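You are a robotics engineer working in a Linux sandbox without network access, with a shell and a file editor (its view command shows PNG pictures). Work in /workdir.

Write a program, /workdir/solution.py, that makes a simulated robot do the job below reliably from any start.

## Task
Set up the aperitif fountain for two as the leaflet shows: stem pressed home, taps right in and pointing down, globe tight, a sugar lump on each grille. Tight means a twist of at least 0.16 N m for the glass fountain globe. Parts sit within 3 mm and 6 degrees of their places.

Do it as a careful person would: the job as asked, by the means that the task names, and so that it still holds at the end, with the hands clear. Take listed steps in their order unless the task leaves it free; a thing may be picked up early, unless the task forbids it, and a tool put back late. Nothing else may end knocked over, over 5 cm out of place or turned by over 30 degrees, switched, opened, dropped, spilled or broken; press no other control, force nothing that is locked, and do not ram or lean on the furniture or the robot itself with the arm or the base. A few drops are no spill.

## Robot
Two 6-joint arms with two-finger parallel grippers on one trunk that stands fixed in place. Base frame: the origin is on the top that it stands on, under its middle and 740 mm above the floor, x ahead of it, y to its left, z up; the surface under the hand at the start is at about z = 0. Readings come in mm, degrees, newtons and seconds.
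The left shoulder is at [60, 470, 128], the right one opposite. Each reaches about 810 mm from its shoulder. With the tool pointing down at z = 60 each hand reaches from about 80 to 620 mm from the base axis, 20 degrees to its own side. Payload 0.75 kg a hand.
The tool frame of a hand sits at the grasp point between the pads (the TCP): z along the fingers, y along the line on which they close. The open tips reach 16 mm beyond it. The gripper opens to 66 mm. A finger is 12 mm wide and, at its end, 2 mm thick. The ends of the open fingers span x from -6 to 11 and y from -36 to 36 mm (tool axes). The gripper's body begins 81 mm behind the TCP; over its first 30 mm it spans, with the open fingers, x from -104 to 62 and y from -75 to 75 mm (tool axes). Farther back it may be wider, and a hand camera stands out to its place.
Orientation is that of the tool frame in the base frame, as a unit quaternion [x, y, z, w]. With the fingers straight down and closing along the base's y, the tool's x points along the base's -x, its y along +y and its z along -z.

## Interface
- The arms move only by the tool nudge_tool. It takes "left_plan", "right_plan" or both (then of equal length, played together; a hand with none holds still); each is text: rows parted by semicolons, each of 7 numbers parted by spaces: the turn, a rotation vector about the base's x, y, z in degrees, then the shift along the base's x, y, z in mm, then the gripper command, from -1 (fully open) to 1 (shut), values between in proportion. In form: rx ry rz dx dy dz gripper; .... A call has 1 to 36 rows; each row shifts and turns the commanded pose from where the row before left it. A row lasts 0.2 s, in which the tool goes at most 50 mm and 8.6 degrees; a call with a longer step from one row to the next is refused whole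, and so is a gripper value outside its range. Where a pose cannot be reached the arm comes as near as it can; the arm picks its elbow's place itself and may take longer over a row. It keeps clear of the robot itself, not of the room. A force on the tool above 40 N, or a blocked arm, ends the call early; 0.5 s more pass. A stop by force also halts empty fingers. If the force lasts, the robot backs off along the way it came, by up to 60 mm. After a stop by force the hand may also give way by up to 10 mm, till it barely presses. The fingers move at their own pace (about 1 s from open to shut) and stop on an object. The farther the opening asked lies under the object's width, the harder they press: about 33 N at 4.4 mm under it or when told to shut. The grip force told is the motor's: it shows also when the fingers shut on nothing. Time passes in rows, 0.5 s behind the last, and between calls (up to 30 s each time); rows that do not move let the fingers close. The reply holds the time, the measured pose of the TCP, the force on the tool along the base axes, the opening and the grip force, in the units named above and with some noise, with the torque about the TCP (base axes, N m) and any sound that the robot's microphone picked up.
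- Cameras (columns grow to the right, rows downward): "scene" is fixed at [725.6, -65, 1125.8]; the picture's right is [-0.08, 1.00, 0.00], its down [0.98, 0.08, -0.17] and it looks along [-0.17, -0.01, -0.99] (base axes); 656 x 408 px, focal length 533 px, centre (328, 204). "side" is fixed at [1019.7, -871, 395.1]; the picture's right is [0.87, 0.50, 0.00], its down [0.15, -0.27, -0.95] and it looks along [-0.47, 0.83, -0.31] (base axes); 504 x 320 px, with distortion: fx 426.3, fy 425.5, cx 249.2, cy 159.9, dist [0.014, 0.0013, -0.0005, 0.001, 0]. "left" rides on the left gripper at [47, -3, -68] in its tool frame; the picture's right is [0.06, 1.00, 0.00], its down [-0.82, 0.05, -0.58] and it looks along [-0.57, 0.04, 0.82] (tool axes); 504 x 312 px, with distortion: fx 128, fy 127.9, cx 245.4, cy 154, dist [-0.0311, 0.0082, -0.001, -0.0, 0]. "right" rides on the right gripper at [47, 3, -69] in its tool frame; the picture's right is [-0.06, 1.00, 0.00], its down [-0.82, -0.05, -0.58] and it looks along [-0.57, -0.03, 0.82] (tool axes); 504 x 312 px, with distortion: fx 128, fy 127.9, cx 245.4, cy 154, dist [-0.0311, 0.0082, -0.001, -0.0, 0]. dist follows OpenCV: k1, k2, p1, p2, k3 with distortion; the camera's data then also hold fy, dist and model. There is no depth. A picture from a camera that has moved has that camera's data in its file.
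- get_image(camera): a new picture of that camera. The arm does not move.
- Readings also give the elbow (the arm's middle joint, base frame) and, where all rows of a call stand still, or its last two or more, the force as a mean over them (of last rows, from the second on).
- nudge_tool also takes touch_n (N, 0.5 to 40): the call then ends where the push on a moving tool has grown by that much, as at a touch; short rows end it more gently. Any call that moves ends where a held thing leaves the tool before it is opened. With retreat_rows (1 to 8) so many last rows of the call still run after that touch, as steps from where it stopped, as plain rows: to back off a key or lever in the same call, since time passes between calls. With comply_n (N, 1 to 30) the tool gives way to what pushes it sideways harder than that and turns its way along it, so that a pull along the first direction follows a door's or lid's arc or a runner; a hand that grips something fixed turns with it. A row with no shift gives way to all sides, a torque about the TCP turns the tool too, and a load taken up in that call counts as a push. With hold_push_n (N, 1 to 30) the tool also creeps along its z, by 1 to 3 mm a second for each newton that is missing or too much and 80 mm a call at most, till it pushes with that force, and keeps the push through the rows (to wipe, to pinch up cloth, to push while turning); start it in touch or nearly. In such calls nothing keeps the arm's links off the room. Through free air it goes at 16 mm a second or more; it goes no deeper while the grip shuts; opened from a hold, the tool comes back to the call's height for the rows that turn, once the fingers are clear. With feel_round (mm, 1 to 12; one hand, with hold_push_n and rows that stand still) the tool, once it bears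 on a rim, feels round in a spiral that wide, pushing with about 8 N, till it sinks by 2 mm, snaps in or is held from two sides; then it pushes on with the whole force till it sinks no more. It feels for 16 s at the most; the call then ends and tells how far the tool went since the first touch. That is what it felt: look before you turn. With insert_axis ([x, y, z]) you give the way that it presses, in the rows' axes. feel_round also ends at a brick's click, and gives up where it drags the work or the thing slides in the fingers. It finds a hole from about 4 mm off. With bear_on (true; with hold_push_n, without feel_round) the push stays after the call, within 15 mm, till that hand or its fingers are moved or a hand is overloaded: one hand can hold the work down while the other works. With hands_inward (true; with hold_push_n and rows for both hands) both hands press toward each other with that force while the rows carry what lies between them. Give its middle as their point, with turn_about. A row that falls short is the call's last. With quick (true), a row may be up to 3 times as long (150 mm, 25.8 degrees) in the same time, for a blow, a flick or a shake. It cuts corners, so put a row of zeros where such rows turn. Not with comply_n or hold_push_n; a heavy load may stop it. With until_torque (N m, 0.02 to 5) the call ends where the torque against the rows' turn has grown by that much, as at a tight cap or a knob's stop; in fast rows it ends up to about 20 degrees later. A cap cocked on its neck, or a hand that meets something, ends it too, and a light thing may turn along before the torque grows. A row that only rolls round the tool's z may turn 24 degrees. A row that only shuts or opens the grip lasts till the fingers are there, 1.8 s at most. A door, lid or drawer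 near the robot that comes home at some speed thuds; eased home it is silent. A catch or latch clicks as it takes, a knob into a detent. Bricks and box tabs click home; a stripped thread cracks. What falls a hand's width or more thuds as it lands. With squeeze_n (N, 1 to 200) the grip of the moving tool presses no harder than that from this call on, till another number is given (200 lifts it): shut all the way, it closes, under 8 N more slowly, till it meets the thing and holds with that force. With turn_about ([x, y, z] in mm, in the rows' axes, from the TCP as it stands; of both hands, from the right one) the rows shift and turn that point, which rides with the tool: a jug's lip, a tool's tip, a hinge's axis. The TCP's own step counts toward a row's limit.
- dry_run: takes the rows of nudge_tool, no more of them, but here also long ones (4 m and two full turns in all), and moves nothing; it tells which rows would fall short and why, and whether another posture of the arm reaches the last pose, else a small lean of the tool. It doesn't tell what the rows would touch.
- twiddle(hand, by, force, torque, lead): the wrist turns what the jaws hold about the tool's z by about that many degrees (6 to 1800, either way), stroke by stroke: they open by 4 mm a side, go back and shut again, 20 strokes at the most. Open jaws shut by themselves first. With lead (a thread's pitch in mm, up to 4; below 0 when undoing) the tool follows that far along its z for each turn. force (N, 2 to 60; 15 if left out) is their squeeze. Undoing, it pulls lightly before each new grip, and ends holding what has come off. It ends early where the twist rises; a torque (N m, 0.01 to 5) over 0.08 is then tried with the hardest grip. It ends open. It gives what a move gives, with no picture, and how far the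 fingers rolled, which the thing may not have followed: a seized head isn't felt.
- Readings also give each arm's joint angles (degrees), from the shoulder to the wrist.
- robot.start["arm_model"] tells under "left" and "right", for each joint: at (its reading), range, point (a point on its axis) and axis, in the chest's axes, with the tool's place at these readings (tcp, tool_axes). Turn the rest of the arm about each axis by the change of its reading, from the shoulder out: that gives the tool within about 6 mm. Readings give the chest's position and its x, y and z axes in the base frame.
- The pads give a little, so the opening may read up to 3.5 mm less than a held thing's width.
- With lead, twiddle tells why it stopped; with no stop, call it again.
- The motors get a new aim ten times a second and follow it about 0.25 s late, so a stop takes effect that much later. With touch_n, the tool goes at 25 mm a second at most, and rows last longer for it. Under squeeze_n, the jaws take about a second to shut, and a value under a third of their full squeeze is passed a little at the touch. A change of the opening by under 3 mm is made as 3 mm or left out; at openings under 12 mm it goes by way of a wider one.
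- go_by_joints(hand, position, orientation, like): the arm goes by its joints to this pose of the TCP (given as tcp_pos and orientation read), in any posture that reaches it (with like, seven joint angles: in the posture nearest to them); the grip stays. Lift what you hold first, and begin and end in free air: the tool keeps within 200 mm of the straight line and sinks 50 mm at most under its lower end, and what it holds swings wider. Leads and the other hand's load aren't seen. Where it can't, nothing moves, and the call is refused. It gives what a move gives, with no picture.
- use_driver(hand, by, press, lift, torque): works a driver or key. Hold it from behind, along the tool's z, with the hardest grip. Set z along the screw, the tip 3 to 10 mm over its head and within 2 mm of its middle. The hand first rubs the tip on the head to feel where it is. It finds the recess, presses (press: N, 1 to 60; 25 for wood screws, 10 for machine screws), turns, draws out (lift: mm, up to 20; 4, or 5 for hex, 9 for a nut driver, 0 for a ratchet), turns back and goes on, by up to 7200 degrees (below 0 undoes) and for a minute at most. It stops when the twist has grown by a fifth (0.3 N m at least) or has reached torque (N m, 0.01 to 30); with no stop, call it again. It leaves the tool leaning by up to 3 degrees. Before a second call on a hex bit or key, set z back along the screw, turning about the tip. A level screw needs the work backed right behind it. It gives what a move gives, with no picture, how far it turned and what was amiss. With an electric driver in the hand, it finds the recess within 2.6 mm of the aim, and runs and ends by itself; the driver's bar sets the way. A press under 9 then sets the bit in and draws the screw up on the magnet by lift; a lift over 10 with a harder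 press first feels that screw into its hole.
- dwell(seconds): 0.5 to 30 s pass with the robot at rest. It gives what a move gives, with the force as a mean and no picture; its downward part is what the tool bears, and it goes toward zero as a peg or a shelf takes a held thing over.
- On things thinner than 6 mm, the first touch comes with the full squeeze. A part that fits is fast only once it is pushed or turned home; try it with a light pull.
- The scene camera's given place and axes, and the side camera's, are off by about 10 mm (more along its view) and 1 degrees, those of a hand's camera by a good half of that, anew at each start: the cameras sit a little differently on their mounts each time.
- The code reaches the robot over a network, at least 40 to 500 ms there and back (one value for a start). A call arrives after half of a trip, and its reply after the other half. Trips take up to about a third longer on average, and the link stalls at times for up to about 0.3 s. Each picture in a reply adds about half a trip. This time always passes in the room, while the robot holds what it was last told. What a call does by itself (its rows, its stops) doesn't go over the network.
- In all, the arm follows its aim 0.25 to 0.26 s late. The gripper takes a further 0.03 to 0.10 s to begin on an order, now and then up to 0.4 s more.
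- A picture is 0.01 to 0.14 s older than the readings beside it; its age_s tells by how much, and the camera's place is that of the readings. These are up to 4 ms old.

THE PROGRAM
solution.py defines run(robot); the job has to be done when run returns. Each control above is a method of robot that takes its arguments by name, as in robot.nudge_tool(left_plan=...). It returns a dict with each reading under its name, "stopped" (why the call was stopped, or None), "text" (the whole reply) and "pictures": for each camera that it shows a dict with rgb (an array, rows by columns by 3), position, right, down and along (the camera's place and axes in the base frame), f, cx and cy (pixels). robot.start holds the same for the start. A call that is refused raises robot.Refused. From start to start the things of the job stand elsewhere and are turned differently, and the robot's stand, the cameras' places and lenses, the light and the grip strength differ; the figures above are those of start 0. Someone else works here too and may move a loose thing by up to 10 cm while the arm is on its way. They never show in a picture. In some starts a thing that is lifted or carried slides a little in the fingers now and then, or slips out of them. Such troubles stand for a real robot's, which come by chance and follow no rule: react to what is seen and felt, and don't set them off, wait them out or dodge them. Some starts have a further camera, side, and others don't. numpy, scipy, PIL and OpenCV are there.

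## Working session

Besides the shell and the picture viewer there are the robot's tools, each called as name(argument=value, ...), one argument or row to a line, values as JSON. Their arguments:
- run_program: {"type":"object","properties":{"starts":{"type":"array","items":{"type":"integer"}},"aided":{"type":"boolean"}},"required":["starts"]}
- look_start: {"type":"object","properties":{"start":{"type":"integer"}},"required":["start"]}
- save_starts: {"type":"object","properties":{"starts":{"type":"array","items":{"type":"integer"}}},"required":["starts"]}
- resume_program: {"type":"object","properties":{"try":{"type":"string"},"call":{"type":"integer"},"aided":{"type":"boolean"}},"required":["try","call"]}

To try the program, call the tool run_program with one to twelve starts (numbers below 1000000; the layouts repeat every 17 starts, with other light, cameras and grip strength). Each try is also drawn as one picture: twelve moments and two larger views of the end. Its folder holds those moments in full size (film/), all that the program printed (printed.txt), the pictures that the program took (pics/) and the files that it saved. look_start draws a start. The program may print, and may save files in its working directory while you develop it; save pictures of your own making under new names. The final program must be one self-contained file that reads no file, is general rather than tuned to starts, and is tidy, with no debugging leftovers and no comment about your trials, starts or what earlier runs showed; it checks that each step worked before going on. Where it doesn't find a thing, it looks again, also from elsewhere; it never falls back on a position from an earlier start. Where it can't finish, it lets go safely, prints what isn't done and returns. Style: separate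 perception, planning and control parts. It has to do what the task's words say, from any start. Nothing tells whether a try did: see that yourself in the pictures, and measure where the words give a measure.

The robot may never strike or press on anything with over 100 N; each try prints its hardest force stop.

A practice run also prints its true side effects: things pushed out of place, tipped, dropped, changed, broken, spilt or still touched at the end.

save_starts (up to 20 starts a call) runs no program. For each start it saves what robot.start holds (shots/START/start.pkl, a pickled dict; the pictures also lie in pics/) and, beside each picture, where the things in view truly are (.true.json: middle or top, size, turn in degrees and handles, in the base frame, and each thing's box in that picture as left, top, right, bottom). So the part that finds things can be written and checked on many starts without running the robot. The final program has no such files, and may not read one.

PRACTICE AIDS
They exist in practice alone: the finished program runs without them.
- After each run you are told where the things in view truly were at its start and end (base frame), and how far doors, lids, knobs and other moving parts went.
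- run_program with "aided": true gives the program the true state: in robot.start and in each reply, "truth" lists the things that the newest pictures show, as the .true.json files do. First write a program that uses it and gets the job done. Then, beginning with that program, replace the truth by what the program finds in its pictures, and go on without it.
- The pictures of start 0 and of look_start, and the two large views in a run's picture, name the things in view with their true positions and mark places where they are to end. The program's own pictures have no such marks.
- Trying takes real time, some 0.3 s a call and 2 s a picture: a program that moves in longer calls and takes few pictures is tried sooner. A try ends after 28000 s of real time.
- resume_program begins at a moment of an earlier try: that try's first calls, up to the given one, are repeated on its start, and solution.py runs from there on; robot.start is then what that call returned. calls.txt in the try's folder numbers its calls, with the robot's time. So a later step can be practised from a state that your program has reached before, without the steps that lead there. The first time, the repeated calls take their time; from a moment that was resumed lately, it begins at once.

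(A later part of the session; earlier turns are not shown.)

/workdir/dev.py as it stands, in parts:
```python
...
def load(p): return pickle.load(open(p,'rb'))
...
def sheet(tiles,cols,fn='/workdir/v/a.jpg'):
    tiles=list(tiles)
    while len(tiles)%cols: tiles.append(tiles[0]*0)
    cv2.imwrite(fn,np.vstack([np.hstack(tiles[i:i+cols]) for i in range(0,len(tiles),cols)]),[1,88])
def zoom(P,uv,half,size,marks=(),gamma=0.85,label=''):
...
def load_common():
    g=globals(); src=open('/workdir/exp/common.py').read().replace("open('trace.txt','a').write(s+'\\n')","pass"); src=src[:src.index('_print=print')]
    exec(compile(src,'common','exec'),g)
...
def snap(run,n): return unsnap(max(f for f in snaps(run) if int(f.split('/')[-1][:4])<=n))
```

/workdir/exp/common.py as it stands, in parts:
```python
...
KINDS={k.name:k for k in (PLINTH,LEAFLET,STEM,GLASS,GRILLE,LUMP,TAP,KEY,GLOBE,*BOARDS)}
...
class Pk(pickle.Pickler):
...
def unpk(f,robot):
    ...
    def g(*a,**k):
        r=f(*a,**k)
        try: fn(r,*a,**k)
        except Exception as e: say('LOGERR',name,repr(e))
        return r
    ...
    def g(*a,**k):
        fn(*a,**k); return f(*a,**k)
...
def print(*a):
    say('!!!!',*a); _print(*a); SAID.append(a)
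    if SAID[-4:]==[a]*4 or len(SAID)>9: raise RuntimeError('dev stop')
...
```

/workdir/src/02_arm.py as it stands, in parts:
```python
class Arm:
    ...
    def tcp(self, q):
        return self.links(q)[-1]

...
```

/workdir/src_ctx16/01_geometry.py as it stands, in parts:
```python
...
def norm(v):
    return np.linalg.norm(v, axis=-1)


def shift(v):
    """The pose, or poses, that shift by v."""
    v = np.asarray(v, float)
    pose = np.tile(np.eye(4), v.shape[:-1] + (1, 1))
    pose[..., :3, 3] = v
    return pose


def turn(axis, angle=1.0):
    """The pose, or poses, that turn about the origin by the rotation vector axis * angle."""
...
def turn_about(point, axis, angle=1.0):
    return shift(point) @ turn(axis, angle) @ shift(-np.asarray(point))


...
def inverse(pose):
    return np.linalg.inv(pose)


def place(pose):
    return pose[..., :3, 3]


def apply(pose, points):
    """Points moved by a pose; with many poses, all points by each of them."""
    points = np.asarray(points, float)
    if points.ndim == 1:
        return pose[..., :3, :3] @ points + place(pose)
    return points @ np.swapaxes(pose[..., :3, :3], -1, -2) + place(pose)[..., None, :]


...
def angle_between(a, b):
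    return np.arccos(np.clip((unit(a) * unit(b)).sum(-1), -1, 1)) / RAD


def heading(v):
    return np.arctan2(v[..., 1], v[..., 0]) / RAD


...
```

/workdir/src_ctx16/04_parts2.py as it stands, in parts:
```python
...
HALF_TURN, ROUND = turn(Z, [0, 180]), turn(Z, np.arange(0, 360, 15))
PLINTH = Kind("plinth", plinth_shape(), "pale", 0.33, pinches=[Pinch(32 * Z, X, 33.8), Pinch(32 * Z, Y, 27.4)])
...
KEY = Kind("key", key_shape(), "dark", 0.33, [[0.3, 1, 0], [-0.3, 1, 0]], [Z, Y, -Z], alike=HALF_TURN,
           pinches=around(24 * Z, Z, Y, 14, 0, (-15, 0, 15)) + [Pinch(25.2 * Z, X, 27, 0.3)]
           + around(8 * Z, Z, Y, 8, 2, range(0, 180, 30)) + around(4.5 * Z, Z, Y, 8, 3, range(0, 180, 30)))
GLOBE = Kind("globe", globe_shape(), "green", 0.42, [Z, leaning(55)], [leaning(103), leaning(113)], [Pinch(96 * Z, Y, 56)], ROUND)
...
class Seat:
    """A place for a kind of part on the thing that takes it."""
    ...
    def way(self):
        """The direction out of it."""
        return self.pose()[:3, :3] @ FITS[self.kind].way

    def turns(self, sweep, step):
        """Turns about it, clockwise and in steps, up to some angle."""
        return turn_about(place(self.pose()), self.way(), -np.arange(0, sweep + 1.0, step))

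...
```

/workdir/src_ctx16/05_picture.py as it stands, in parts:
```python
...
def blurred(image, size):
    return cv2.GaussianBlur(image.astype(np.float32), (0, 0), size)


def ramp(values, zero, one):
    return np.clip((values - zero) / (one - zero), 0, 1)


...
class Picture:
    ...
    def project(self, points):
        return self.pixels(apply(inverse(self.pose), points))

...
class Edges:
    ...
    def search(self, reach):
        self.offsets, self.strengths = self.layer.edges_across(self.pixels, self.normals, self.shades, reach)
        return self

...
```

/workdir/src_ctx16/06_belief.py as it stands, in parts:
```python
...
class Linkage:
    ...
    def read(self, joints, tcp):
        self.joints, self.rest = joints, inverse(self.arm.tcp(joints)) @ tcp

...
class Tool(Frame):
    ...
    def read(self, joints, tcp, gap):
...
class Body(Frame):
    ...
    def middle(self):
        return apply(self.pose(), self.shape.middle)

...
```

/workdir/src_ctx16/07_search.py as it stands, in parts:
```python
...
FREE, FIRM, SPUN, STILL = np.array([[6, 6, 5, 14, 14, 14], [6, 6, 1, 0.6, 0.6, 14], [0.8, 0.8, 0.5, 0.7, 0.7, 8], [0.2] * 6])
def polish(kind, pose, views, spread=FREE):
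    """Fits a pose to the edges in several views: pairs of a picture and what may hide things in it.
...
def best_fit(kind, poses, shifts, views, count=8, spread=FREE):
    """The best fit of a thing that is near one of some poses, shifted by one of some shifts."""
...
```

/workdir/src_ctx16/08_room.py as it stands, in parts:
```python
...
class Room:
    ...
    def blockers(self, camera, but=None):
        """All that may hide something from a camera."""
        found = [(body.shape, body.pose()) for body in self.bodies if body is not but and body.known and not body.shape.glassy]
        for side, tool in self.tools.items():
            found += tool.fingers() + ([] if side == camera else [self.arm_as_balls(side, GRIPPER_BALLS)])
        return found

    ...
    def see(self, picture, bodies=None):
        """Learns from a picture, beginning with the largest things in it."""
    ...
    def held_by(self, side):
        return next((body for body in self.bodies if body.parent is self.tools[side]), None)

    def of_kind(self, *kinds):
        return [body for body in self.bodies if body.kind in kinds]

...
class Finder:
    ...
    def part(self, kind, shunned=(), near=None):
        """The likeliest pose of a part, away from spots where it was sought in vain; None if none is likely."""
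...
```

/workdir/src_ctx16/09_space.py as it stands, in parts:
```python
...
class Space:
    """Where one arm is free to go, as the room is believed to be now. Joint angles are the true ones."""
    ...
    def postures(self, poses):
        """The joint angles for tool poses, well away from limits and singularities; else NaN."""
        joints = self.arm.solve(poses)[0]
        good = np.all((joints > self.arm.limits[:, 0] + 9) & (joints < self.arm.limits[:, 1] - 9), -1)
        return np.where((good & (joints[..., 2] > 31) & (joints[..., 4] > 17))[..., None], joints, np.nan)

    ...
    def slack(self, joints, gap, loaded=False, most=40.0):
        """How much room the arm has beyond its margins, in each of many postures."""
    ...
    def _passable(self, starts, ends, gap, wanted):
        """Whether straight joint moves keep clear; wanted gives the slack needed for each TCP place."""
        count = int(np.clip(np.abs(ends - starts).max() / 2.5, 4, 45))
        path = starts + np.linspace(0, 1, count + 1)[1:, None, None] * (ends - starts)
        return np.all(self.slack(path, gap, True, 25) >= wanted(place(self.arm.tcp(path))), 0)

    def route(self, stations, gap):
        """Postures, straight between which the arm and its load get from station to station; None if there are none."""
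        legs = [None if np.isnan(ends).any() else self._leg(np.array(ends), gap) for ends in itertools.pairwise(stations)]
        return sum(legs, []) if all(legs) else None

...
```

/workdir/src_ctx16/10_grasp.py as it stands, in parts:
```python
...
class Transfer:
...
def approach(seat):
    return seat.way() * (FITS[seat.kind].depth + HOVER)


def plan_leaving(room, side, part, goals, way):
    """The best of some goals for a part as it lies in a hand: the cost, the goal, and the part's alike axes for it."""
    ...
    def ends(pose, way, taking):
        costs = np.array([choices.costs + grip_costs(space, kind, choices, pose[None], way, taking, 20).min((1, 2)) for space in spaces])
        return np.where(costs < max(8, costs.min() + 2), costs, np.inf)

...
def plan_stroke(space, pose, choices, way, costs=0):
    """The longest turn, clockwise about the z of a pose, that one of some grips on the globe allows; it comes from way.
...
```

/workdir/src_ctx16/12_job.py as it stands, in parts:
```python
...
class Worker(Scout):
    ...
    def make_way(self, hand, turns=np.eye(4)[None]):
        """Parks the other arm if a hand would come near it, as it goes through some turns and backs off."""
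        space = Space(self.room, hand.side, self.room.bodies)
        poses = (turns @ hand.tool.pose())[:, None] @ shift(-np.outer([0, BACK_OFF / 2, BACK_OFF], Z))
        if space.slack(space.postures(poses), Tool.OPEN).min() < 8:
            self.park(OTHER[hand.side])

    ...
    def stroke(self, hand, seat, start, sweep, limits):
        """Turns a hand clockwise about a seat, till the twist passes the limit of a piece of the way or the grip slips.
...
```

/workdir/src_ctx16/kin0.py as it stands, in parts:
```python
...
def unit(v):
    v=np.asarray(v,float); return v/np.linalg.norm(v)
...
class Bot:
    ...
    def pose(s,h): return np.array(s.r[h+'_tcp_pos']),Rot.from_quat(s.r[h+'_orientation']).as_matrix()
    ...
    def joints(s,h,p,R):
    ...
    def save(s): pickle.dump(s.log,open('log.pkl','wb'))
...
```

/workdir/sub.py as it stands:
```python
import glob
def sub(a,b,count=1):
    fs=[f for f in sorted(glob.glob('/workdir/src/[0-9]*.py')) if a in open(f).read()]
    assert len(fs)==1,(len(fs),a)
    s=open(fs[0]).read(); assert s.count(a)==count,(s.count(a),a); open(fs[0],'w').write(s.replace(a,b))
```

```bash
cd /workdir && export OMP_NUM_THREADS=1 && cat > k6.py <<'E'
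exec(open('/workdir/dev.py').read()); load_common()
import zlib
D=unpk(io.BytesIO(zlib.decompress(open('v/keys.z','rb').read())),None) if 0 else None
class U(pickle.Unpickler):
    def persistent_load(s,i): return None if i=='robot' else KINDS[i[1:]] if i[0]=='k' else KINDS[i[1:]].shape if i[0]=='s' else globals()[i[1:]]
D=U(io.BytesIO(zlib.decompress(open('v/keys.z','rb').read()))).load()
def wrap(a): return (a+90)%180-90
def current(room,P,key,views):
    return max((polish(KEY,key.pose()@turn(Z,a),views,SPUN) for a in range(-90,90,6)),key=lambda f:f[2])
def loose(sp):
    def f(room,P,key,views):
        sh=np.array(list(itertools.product(np.arange(-3,3.1,.75),np.arange(-3,3.1,.75),[0])))
        return best_fit(KEY,key.pose()@turn(Z,np.arange(-90,90,5)),sh,views,3,np.array(sp))
    return f
def evaluate(name,f,show=3.5):
    E=[]
    for tag,room,P,i,true in D:
        P.rgb=P.rgb.astype(np.float32); P.matches={}
        key=room.bodies[i]; pose,m,_=f(room,P,key,[(P,room.blockers(P.camera,key))])
        E.append((wrap(heading(pose[:3,0])-heading(room.of_kind(PLINTH)[0].pose()[:3,0])-true),m))
    E=np.array(E); e=np.abs(E[:,0]); print(name,'rms %.2f'%np.sqrt(np.mean(np.minimum(e,10)**2)),'mean %.2f'%np.median(E[:,0]),'>2.5:',(e>2.5).sum(),'>4:',(e>4).sum(),'match',np.quantile(E[:,1],[0,.1,.5]),' '.join('%s(%.0f,%.2f)'%(D[j][0],*E[j]) for j in np.flatnonzero(e>show)),flush=True)
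if __name__=='__main__' and len(sys.argv)<2:
    evaluate('loose',loose([2,2,.5,.7,.7,8]))
    evaluate('loose2',loose([3,3,2,.7,.7,14]))
    evaluate('current',current)
E
time python3 k6.py
```

```text
loose rms 2.70 mean 0.12 >2.5: 16 >4: 12 match [0.   0.45 0.56] 037.115:568(-84,0.49) 037.118:665(8,0.36) 038.114:629(9,0.34) 038.116:1009(7,0.43) 038.118:695(-27,0.32) 038.118:708(6,0.36) 038.118:1223(-87,0.00) 038.118:1233(-87,0.00) 038.118:1249(-87,0.00) 038.120:960(4,0.49) 038.122:661(8,0.53) 038.122:1057(9,0.55)
loose2 rms 2.63 mean -0.04 >2.5: 18 >4: 10 match [0.   0.46 0.56] 037.115:568(-83,0.47) 037.118:665(8,0.37) 038.114:629(11,0.32) 038.118:695(8,0.39) 038.118:1223(-87,0.00) 038.118:1233(-87,0.00) 038.118:1249(-87,0.00) 038.120:960(4,0.48) 038.122:661(-16,0.50) 038.122:1057(9,0.55)
current rms 2.13 mean 0.07 >2.5: 17 >4: 10 match [0.   0.48 0.57] 037.109:940(-4,0.62) 038.114:967(-4,0.50) 038.114:974(-4,0.49) 038.116:630(4,0.45) 038.116:1009(7,0.43) 038.118:1223(-87,0.00) 038.118:1233(-87,0.00) 038.118:1249(-87,0.00) 038.119:940(5,0.55) 038.120:625(7,0.47) 038.120:960(4,0.49)
real	1m42.808s
user	1m40.309s
sys	0m2.451s
```

```bash
cd /workdir && export OMP_NUM_THREADS=1 && cat > k7.py <<'E'
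sys_argv=__import__('sys').argv; sys_argv.append('x'); exec(open('/workdir/k6.py').read())
tiles=[]
want='038.122:661 038.114:629 038.118:665 037.115:568 038.118:1223 038.116:1009 038.120:625 037.109:940 038.119:940 038.118:695 038.120:960 038.114:967'.split()
for tag,room,P,i,true in D:
    if tag in want:
        key=room.bodies[i]; P.rgb=P.rgb.astype(np.float32)
        uv=P.project(apply(key.pose(),24*Z)); d=norm(key.middle()-place(P.pose)); half=P.focal[0]*24/d
        tiles.append(zoom(P,uv,half,220,label='%s %.0f'%(tag,d)))
        rgb=blurred(P.rgb,0.5); m=ramp(rgb.max(2),150,110)*ramp((rgb[...,0]-rgb[...,2])/(rgb.max(2)+20),0.25,0.1)
        Q=copy.copy(P); Q.rgb=np.dstack([m*255]*3); tiles.append(zoom(Q,uv,half,220,gamma=1))
sheet(tiles,6)
E
python3 k7.py
```

```text
(no output)
```

View /workdir/v/a.jpg

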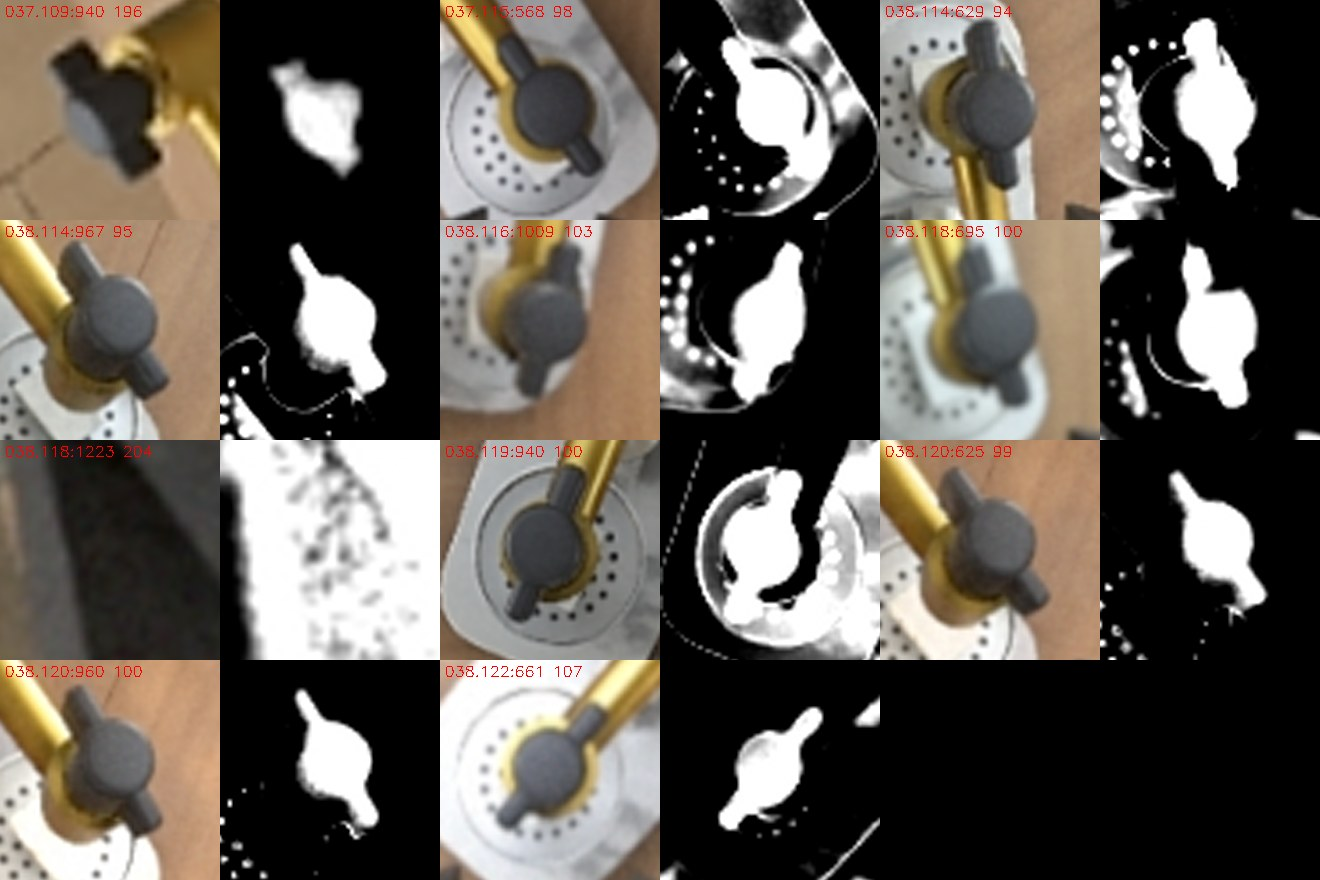

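```bash
cd /workdir && export OMP_NUM_THREADS=1 && cat > k8.py <<'E'
import sys; which=sys.argv[1]; exec(open('/workdir/k6.py').read())
D=[d for d in D if norm(d[1].bodies[d[3]].middle()-place(d[2].pose))<150]
def ex(sp,twice=False,rng=range(-30,31,6)):
    def f(room,P,key,views):
        base=key.pose()
        r=max((polish(KEY,base@turn(Z,a),views,np.array(sp)) for a in rng),key=lambda f:f[2])
        if twice: r=max((polish(KEY,r[0]@turn(Z,a),views,np.array(sp)) for a in (-6,-3,0,3,6)),key=lambda f:f[2])
        return r
    return f
if which=='a':
    evaluate('ex 2',ex([2,2,.5,.7,.7,8]),3); evaluate('ex 3 twice',ex([3,3,1,.7,.7,20],True),3)
else:
    evaluate('ex 3/3',ex([3,3,3,.7,.7,20]),3); evaluate('ex 3/3/3',ex([3,3,3,3,3,20],True),3)
E
(python3 k8.py a & python3 k8.py b; wait)
```

```text
ex 2 rms 1.50 mean 0.09 >2.5: 15 >4: 6 match [0.39 0.48 0.58] 037.112:670(3,0.59) 038.114:652(4,0.45) 038.114:967(-4,0.50) 038.114:974(-4,0.49) 038.116:555(-3,0.59) 038.116:630(5,0.46) 038.116:1009(7,0.43) 038.118:1162(-4,0.50) 038.119:940(5,0.55) 038.120:675(3,0.51) 038.120:960(4,0.49)
ex 3/3 rms 1.30 mean -0.02 >2.5: 12 >4: 2 match [0.44 0.49 0.57] 037.112:670(3,0.57) 038.113:720(-4,0.63) 038.114:967(-4,0.50) 038.114:974(-4,0.49) 038.116:630(4,0.44) 038.119:940(-3,0.51) 038.120:675(3,0.50) 038.120:960(4,0.51)
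ex 3 twice rms 1.46 mean 0.06 >2.5: 14 >4: 4 match [0.41 0.49 0.58] 038.114:967(-4,0.53) 038.114:974(-4,0.49) 038.116:528(4,0.41) 038.116:555(-3,0.58) 038.116:630(5,0.46) 038.119:940(5,0.53) 038.120:625(6,0.47) 038.120:675(3,0.51) 038.120:960(4,0.52)Traceback (most recent call last):
  File "/workdir/k8.py", line 13, in <module>
    evaluate('ex 3/3',ex([3,3,3,.7,.7,20]),3); evaluate('ex 3/3/3',ex([3,3,3,3,3,20],True),3)
                                               ~~~~~~~~^^^^^^^^^^^^^^^^^^^^^^^^^^^^^^^^^^^^^^
  File "<string>", line 19, in evaluate
  File "/workdir/k8.py", line 6, in f
    r=max((polish(KEY,base@turn(Z,a),views,np.array(sp)) for a in rng),key=lambda f:f[2])
  File "/workdir/k8.py", line 6, in <genexpr>
    r=max((polish(KEY,base@turn(Z,a),views,np.array(sp)) for a in rng),key=lambda f:f[2])
           ~~~~~~^^^^^^^^^^^^^^^^^^^^^^^^^^^^^^^^^^^^^^^
  File "/workdir/src/07_search.py", line 31, in polish
    prior = np.diag(spread ** -2)
                    ~~~~~~~^^~~~
ValueError: Integers to negative integer powers are not allowed.
```

```bash
cd /workdir && export OMP_NUM_THREADS=1 && cat > k9.py <<'E'
import sys; sys.argv.append('x'); exec(open('/workdir/k6.py').read())
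D=[d for d in D if norm(d[1].bodies[d[3]].middle()-place(d[2].pose))<150]
R=[]
for tag,room,P,i,true in D:
    P.rgb=P.rgb.astype(np.float32); key=room.bodies[i]; views=[(P,room.blockers(P.camera,key))]
    pose,m,_=max((polish(KEY,key.pose()@turn(Z,a),views,np.array([3,3,3,.7,.7,20])) for a in range(-24,25,6)),key=lambda f:f[2])
    e=wrap(heading(pose[:3,0])-heading(room.of_kind(PLINTH)[0].pose()[:3,0])-true)
    eye=apply(inverse(key.parent.pose()),place(P.pose))-[48,0,22]
    R.append((np.degrees(np.arctan2(eye[0],eye[2])),np.degrees(np.arctan2(eye[1],eye[2])),norm(eye),e,m,angle_between(key.middle()-place(P.pose),P.pose[:3,2])))
R=np.array(R); np.save('v/k9.npy',R)
for lo,hi in ((-90,-25),(-25,-10),(-10,10),(10,25),(25,90)):
    s=(R[:,1]>lo)&(R[:,1]<=hi)
    if s.any(): print(lo,hi,s.sum(),'along %.0f±%.0f dist %.0f'%(R[s,0].mean(),R[s,0].std(),R[s,2].mean()),'err mean %.2f sd %.2f max %.1f match %.2f'%(R[s,3].mean(),R[s,3].std(),np.abs(R[s,3]).max(),R[s,4].mean()))
E
python3 k9.py
```

```text
-90 -25 7 along -2±4 dist 92 err mean -0.14 sd 0.65 max 1.0 match 0.59
-25 -10 35 along 3±3 dist 92 err mean 0.49 sd 1.75 max 4.4 match 0.52
-10 10 75 along 2±3 dist 91 err mean -0.20 sd 1.17 max 3.5 match 0.60
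10 25 8 along 3±1 dist 87 err mean 0.06 sd 0.48 max 0.9 match 0.57
25 90 13 along -1±8 dist 96 err mean 0.06 sd 0.78 max 1.5 match 0.57
```

```bash
cd /workdir && export OMP_NUM_THREADS=1 && cat > e2.py <<'E'
from sub import sub
# level carrying
sub('''        """Whether straight joint moves keep clear; wanted gives the slack needed for each TCP place."""''','''        """Whether straight joint moves keep clear; wanted gives the slack needed for each TCP pose."""''')
sub(''' >= wanted(place(self.arm.tcp(path))), 0)''',''' >= wanted(self.arm.tcp(path)), 0)''')
sub('''        places, slacks = place(self.arm.tcp(ends)), self.slack(ends, gap, True) - 2
        random = np.random.default_rng(0)
        for comfort, growth in ((22, 0.25), (9, 0.1)):
            def wanted(tcp):
                return np.minimum(comfort, (slacks + growth * norm(tcp[..., None, :] - places)).min(-1))

            if self._passable(ends[:1], ends[1:], gap, wanted)[0]:
                return [ends[1]]
            for spread in (0.4, 1, 1.6):
                between = ends[0] + random.uniform(0, 1, (60, 1)) * (ends[1] - ends[0])
                vias = between + spread * random.normal([0, -14, 0, 0, 0, 0], [12, 12, 16, 18, 16, 18], (60, 6))
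                vias = self.postures(self.arm.tcp(vias))
                vias = vias[self.slack(vias, gap, True) > comfort]
''','''        """A way between two postures: with room to spare if that can be, and without swaying a load, which might then slip."""
        tools, slacks, random = self.arm.tcp(ends), self.slack(ends, gap, True) - 2, np.random.default_rng(0)
        ups = tools[:, 2, :3]
        for most_sway, (comfort, growth) in itertools.product((16, 180) if len(self.load) else (180,), ((22, 0.25), (9, 0.1))):
            def wanted(tcp):
                sway = (angle_between(tcp[..., None, 2, :3], ups).sum(-1) - angle_between(*ups)) / 2
                near_an_end = (slacks + growth * norm(place(tcp)[..., None, :] - place(tools))).min(-1)
                return np.where(sway > most_sway, np.inf, np.minimum(comfort, near_an_end))

            if self._passable(ends[:1], ends[1:], gap, wanted)[0]:
                return [ends[1]]
            for spread in (0.4, 1, 1.6):
                shares = random.uniform(0, 1, (60, 1))
                strays = spread * random.normal([0, -14, 0, 0, 0, 0], [12, 12, 16, 18, 16, 18], (60, 6))
                poses = self.arm.tcp(ends[0] + shares * (ends[1] - ends[0]) + strays)
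                if most_sway < 180:
                    up = np.einsum("nij,nj->ni", poses[:, :3, :3], ups[0] + shares * (ups[1] - ups[0]))
                    wrists = place(poses) - self.arm.tool * poses[:, :3, 2]
                    poses = turn_about(wrists, unit(np.cross(up, Z)), angle_between(up, Z)) @ poses
                vias = self.postures(poses)
                vias = vias[self.slack(vias, gap, True) > comfort]
''')
E
python3 e2.py && cat > q11.py <<'E'
exec(open('/workdir/dev.py').read()); load_common()
import re
res=[]
for run in sorted(glob.glob('runs/%s_start*'%sys.argv[1])):
    L={n:(name,k,r) for n,name,k,r in pickle.load(open(run+'/log.pkl','rb'))}
    tr=open(run+'/trace.txt').read().split('\n')
    for i,l in enumerate(tr):
        if l.startswith('lifted'):
            n=int(l.split()[1]); kind=l.split()[2]
            room,P,T=snap(run[5:],n); side=P.camera
            j=next((j for j in range(i+1,min(i+8,len(tr))) if tr[j].startswith('    travel') and tr[j].split()[2]==side[0]),None)
            if j is None: continue
            e=int(tr[j].split()[1]); sp=Space(room,side); goal=np.delete(L[e][2][side+'_joint angles'],2)+sp.tool.parent.offsets
            def sway(path):
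                q=np.vstack([np.linspace(a,b,20) for a,b in zip([sp.joints]+path,path)]); g=sp.arm.tcp(q)[:,2,:3]
                return ((angle_between(g,g[0])+angle_between(g,g[-1])-angle_between(g[0],g[-1]))/2).max(), norm(np.diff(q,axis=0)).sum()
            t=time.time(); path=sp.route([sp.joints,goal],sp.tool.gap); t=time.time()-t
            s0=sway([goal]); s=sway(path) if path else (999,0)
            res.append((s0[0],s[0],t,s[1]/s0[1]))
            if s[0]>17 or t>3 or s[1]/s0[1]>1.8: print(run[5:],n,kind,'direct %.0f now %.0f t %.1f len %.2f'%res[-1],sp.joints.round(),goal.round(),flush=True)
res=np.array(res); print(len(res),(res[:,0]>17).sum(),(res[:,1]>17).sum(),res[:,2].mean())
E
(python3 q11.py 037 > v/a.txt & python3 q11.py 038; wait; cat v/a.txt)
```

```text
038_start108 136 glass direct 84 now 86 t 4.7 len 1.01 [ 46.  42.  66. -67.  41. -95.] [44. 33. 84. 74. 46. 79.]
038_start116 656 globe direct 90 now 100 t 2.1 len 1.02 [ 57.   2. 132. -99.  52. -49.] [ 34.  41.  38.  62.  65. 114.]
038_start118 732 globe direct 57 now 64 t 1.4 len 1.10 [ 50.  36.  72. -50. 107. -58.] [ 32.  40.  34.  53.  75. 119.]
038_start119 169 grille direct 0 now 0 t 0.4 len 2.00 [ 15.  40.  66.  19.  49. 142.] [ 51.  32.  64.  19.  62. 138.]
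038_start120 127 glass direct 72 now 68 t 3.3 len 1.13 [  38.   47.   55.  -50.   43. -116.] [38. 44. 68. 74. 74. 73.]
038_start121 961 globe direct 70 now 96 t 1.7 len 1.03 [ 58.  17. 112. -70.  84. -52.] [ 31.  43.  34.  64.  73. 111.]
038_start121 993 globe direct 54 now 59 t 1.8 len 1.07 [ 57.  15. 115. -46. 105. -37.] [ 30.  42.  36.  65.  72. 110.]
038_start121 1023 globe direct 54 now 59 t 1.5 len 1.07 [ 57.  15. 116. -46. 105. -36.] [ 30.  42.  37.  65.  72. 108.]
038_start121 1054 globe direct 53 now 58 t 1.6 len 1.07 [ 55.  17. 113. -45. 107. -36.] [ 30.  42.  37.  65.  71. 108.]
038_start121 1086 globe direct 54 now 59 t 1.5 len 1.07 [ 56.  16. 114. -46. 106. -36.] [ 30.  42.  37.  65.  72. 110.]
038_start121 1116 globe direct 54 now 59 t 2.1 len 1.07 [ 56.  16. 114. -45. 107. -35.] [ 30.  43.  35.  65.  72. 110.]
038_start124 179 glass direct 0 now 0 t 0.4 len 1.96 [  8.  43.  54.  39.  73. -78.] [ 26.  23.  84.  41.  69. -91.]
165 52 10 0.382765395713575
037_start104 592 globe direct 63 now 90 t 2.0 len 1.02 [ 56.  17. 104. -58.  85. -57.] [ 33.  39.  38.  52.  73. 118.]
037_start108 192 glass direct 78 now 79 t 3.4 len 1.13 [  43.   43.   60.  -42.   42. -121.] [45. 33. 78. 54. 48. 98.]
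037_start117 596 globe direct 56 now 109 t 1.8 len 1.10 [ 45.  31.  82. -50. 103. -56.] [ 34.  36.  43.  54.  73. 114.]
037_start118 701 globe direct 58 now 49 t 1.5 len 1.21 [ 50.  34.  76. -51. 102. -59.] [ 31.  40.  34.  53.  76. 118.]
151 51 4 0.31313461815284577
```

```bash
cd /workdir && export OMP_NUM_THREADS=1 && cat > e3.py <<'E'
from sub import sub
sub('''    for failed, half_turn in itertools.product(space.failed_grips if taking else (), HALF_TURN):''',
'''    if len(space.load):     # where the wrist has to unwind on the way, it swings its load about
        unwinds = np.abs((there - space.joints)[:, [3, 5]].sum(1)) > 200
        costs[chosen] += 4 * unwinds * norm(tools[chosen][:, :2, 2])
    for failed, half_turn in itertools.product(space.failed_grips if taking else (), HALF_TURN):''')
sub('''def plan_stroke(space, pose, choices, way, costs=0):
    """The longest turn, clockwise about the z of a pose, that one of some grips on the globe allows; it comes from way.
''','''def plan_stroke(space, pose, choices, way, most, costs=0):
    """The longest turn up to most, clockwise about the z of a pose, that one of some grips on the globe allows; it comes from way.
''')
sub("for i in range(20)], 0)","for i in range(most // step)], 0)")
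sub("at, choices.poses, 0 * Z, choices.costs) for side","at, choices.poses, 0 * Z, 120, choices.costs) for side")
sub('''            grip, sweep = plan_stroke(Space(self.room, hand.side, alone=True), seat.pose(), inverse(part.local)[None], approach(seat))''',
'''            grip, sweep = plan_stroke(Space(self.room, hand.side, alone=True), seat.pose(), inverse(part.local)[None], approach(seat), 48)''')
sub('''            self.make_way(hand, seat.turns(min(sweep, 45), 9))
            hand.push = -2 * Z
            self.stroke(hand, seat, hand.tool.pose(), min(sweep, 45), np.full(5, np.inf))''','''            self.make_way(hand, seat.turns(sweep, 9))
            hand.push = -2 * Z
            self.stroke(hand, seat, hand.tool.pose(), sweep, np.full(5, np.inf))''')
E
python3 e3.py && cat > q12.py <<'E'
exec(open('/workdir/dev.py').read()); load_common()
for a in '038.108:136 038.116:656 038.118:732 038.120:127 038.121:961 038.121:993 037.104:592 037.108:192 037.117:596 037.118:701'.split():
    run,n=a.replace('.','_start').split(':'); n=int(n)
    ck=max(f for f in glob.glob('runs/%s/ck/*'%run) if int(f.split('/')[-1][:4])<n); _,w=unpk(ck,None)
    room,P,T=snap(run,n); room.see(P); side=P.camera; part=room.held_by(side)
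    out=[]
    for s in [s for s in w.seats if s.kind is part.kind and not s.done]:
        seat=Seat(s.kind,room.bodies[w.room.bodies.index(s.host)],s.local)
        cost,_,alike=plan_leaving(room,side,part,seat.pose()[None],approach(seat)); sweep=0
        if part.kind is GLOBE:
            grip,sweep=plan_stroke(Space(room,side,alone=True),seat.pose(),inverse(part.local)[None],approach(seat),48)
            alike=inverse(grip@part.local) if sweep else alike
        sp=Space(room,side); goal=sp.postures(shift(approach(seat))@seat.pose()@inverse(part.local@alike))
        out+=['cost %.1f'%cost,sweep,goal.round()]
    print(a,part.kind.name,sp.joints.round(),*out)
E
python3 q12.py
```

```text
038.108:136 glass [ 46.  42.  66. -67.  41. -95.] cost 3.5 0 [41. 40. 70. 66. 63. 79.]
038.116:656 globe [ 57.   2. 132. -99.  52. -49.] cost 0.0 30 [  54.   24.   67.  -49.   29. -127.]
038.118:732 globe [ 50.  36.  72. -50. 107. -58.] cost 0.0 36 [  51.   20.   68.  -26.   36. -149.]
038.120:127 glass [  38.   47.   55.  -50.   43. -116.] cost 3.7 0 [44. 29. 96. 98. 42. 60.]
038.121:961 globe [ 58.  17. 112. -70.  84. -52.] cost 0.1 36 [ 31.  43.  35.  64.  73. 110.]
038.121:993 globe [ 57.  15. 115. -46. 105. -37.] cost 0.1 36 [ 30.  42.  37.  65.  72. 109.]
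037.104:592 globe [ 56.  17. 104. -58.  85. -57.] cost 0.0 18 [  51.   19.   69.  -17.   33. -160.]
037.108:192 glass [  43.   43.   60.  -42.   42. -121.] cost 1.9 0 [  63.   27.   89.  -50.   26. -115.]
037.117:596 globe [ 45.  31.  82. -50. 103. -56.] cost 0.0 30 [  53.   17.   73.  -26.   34. -151.]
037.118:701 globe [ 50.  34.  76. -51. 102. -59.] cost 0.0 36 [  50.   20.   68.  -24.   36. -151.]
```

```bash
cd /workdir && cat > q13.py <<'E'
import glob,re,sys,numpy as np
kind=sys.argv[1]; allm=[]
for run in sorted(glob.glob('runs/03[678]_start*')):
    cur=None; tr=[re.sub(' +',' ',l.strip()) for l in open(run+'/trace.txt')]
    prev=None
    for i,l in enumerate(tr):
        if l.startswith('lifted'): cur=l.split()[2]
        m=re.search(r'\] (-?[\d.]+) (\d+) est \[.*\] (-?[\d.]+) ([\d.]+)$',l)
        if m and cur==kind and l.startswith(('measured','lifted')):
            t,e=int(m[2]),float(m[4]); t=min(t,180-t); e=min(e,180-e); allm.append((t,e))
            if 'REFIT' in tr[i-1]: print(run[5:].replace('_start','.'),l.split()[0][:4],tr[i-1][6:],'true tilt',t,'est',round(e),'before',prev)
            prev=(t,round(e))
a=np.array(allm); print(len(a),np.quantile(np.abs(a[:,0]-a[:,1]),[.5,.9,.97,1]))
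E
python3 q13.py lump | cut -c1-130
```

```text
037.109 meas 325 lump [ 0.1 -0.1 -0.9 0. -4.6 0. ] true tilt 3 est 10 before (0, 4)
037.112 meas 303 lump [-0.5 0.1 0.9 0.1 3.1 0.3] true tilt 4 est 2 before (3, 1)
037.112 meas 318 lump [-0.7 0. 1.2 0.4 2.4 0.1] true tilt 1 est 2 before (2, 1)
037.113 meas 319 lump [-0.4 -0. 0.2 -0.2 -3.4 0.6] true tilt 4 est 5 before (0, 3)
037.114 meas 305 lump [ -0.5 0.1 0.6 -0.9 -13.2 -0.3] true tilt 8 est 14 before (5, 3)
037.114 meas 376 lump [ 0.5 0.1 -1.1 -0.2 -1.4 0. ] true tilt 2 est 2 before (2, 2)
037.117 meas 307 lump [-2.1 0.1 2.8 -0.7 4.9 0.9] true tilt 5 est 2 before (2, 2)
038.119 meas 396 lump [-0.1 -0. -0. 0.1 -2.9 0.3] true tilt 2 est 5 before (0, 1)
038.121 meas 347 lump [-0.8 0.1 2.5 0.3 8.2 -0.1] true tilt 4 est 8 before (1, 4)
038.121 meas 372 lump [-0.6 0. 1. 0.3 2.9 -0.1] true tilt 2 est 3 before (1, 1)
038.121 meas 398 lump [-0.8 0. 2.1 0.6 3.7 0.1] true tilt 7 est 5 before (5, 2)
038.122 meas 326 lump [ -2.7 0.3 -3.3 0.7 -10.9 -1.7] true tilt 2 est 12 before (3, 6)
038.122 meas 340 lump [ -3.7 -0.4 5. 1.2 -10.3 2.4] true tilt 1 est 13 before (7, 2)
038.122 meas 449 lump [-1.2 0.2 2.3 0.4 -0.9 -0.6] true tilt 3 est 3 before (3, 1)
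344 [ 0.95    3.319   5.3307 11.62  ]
```

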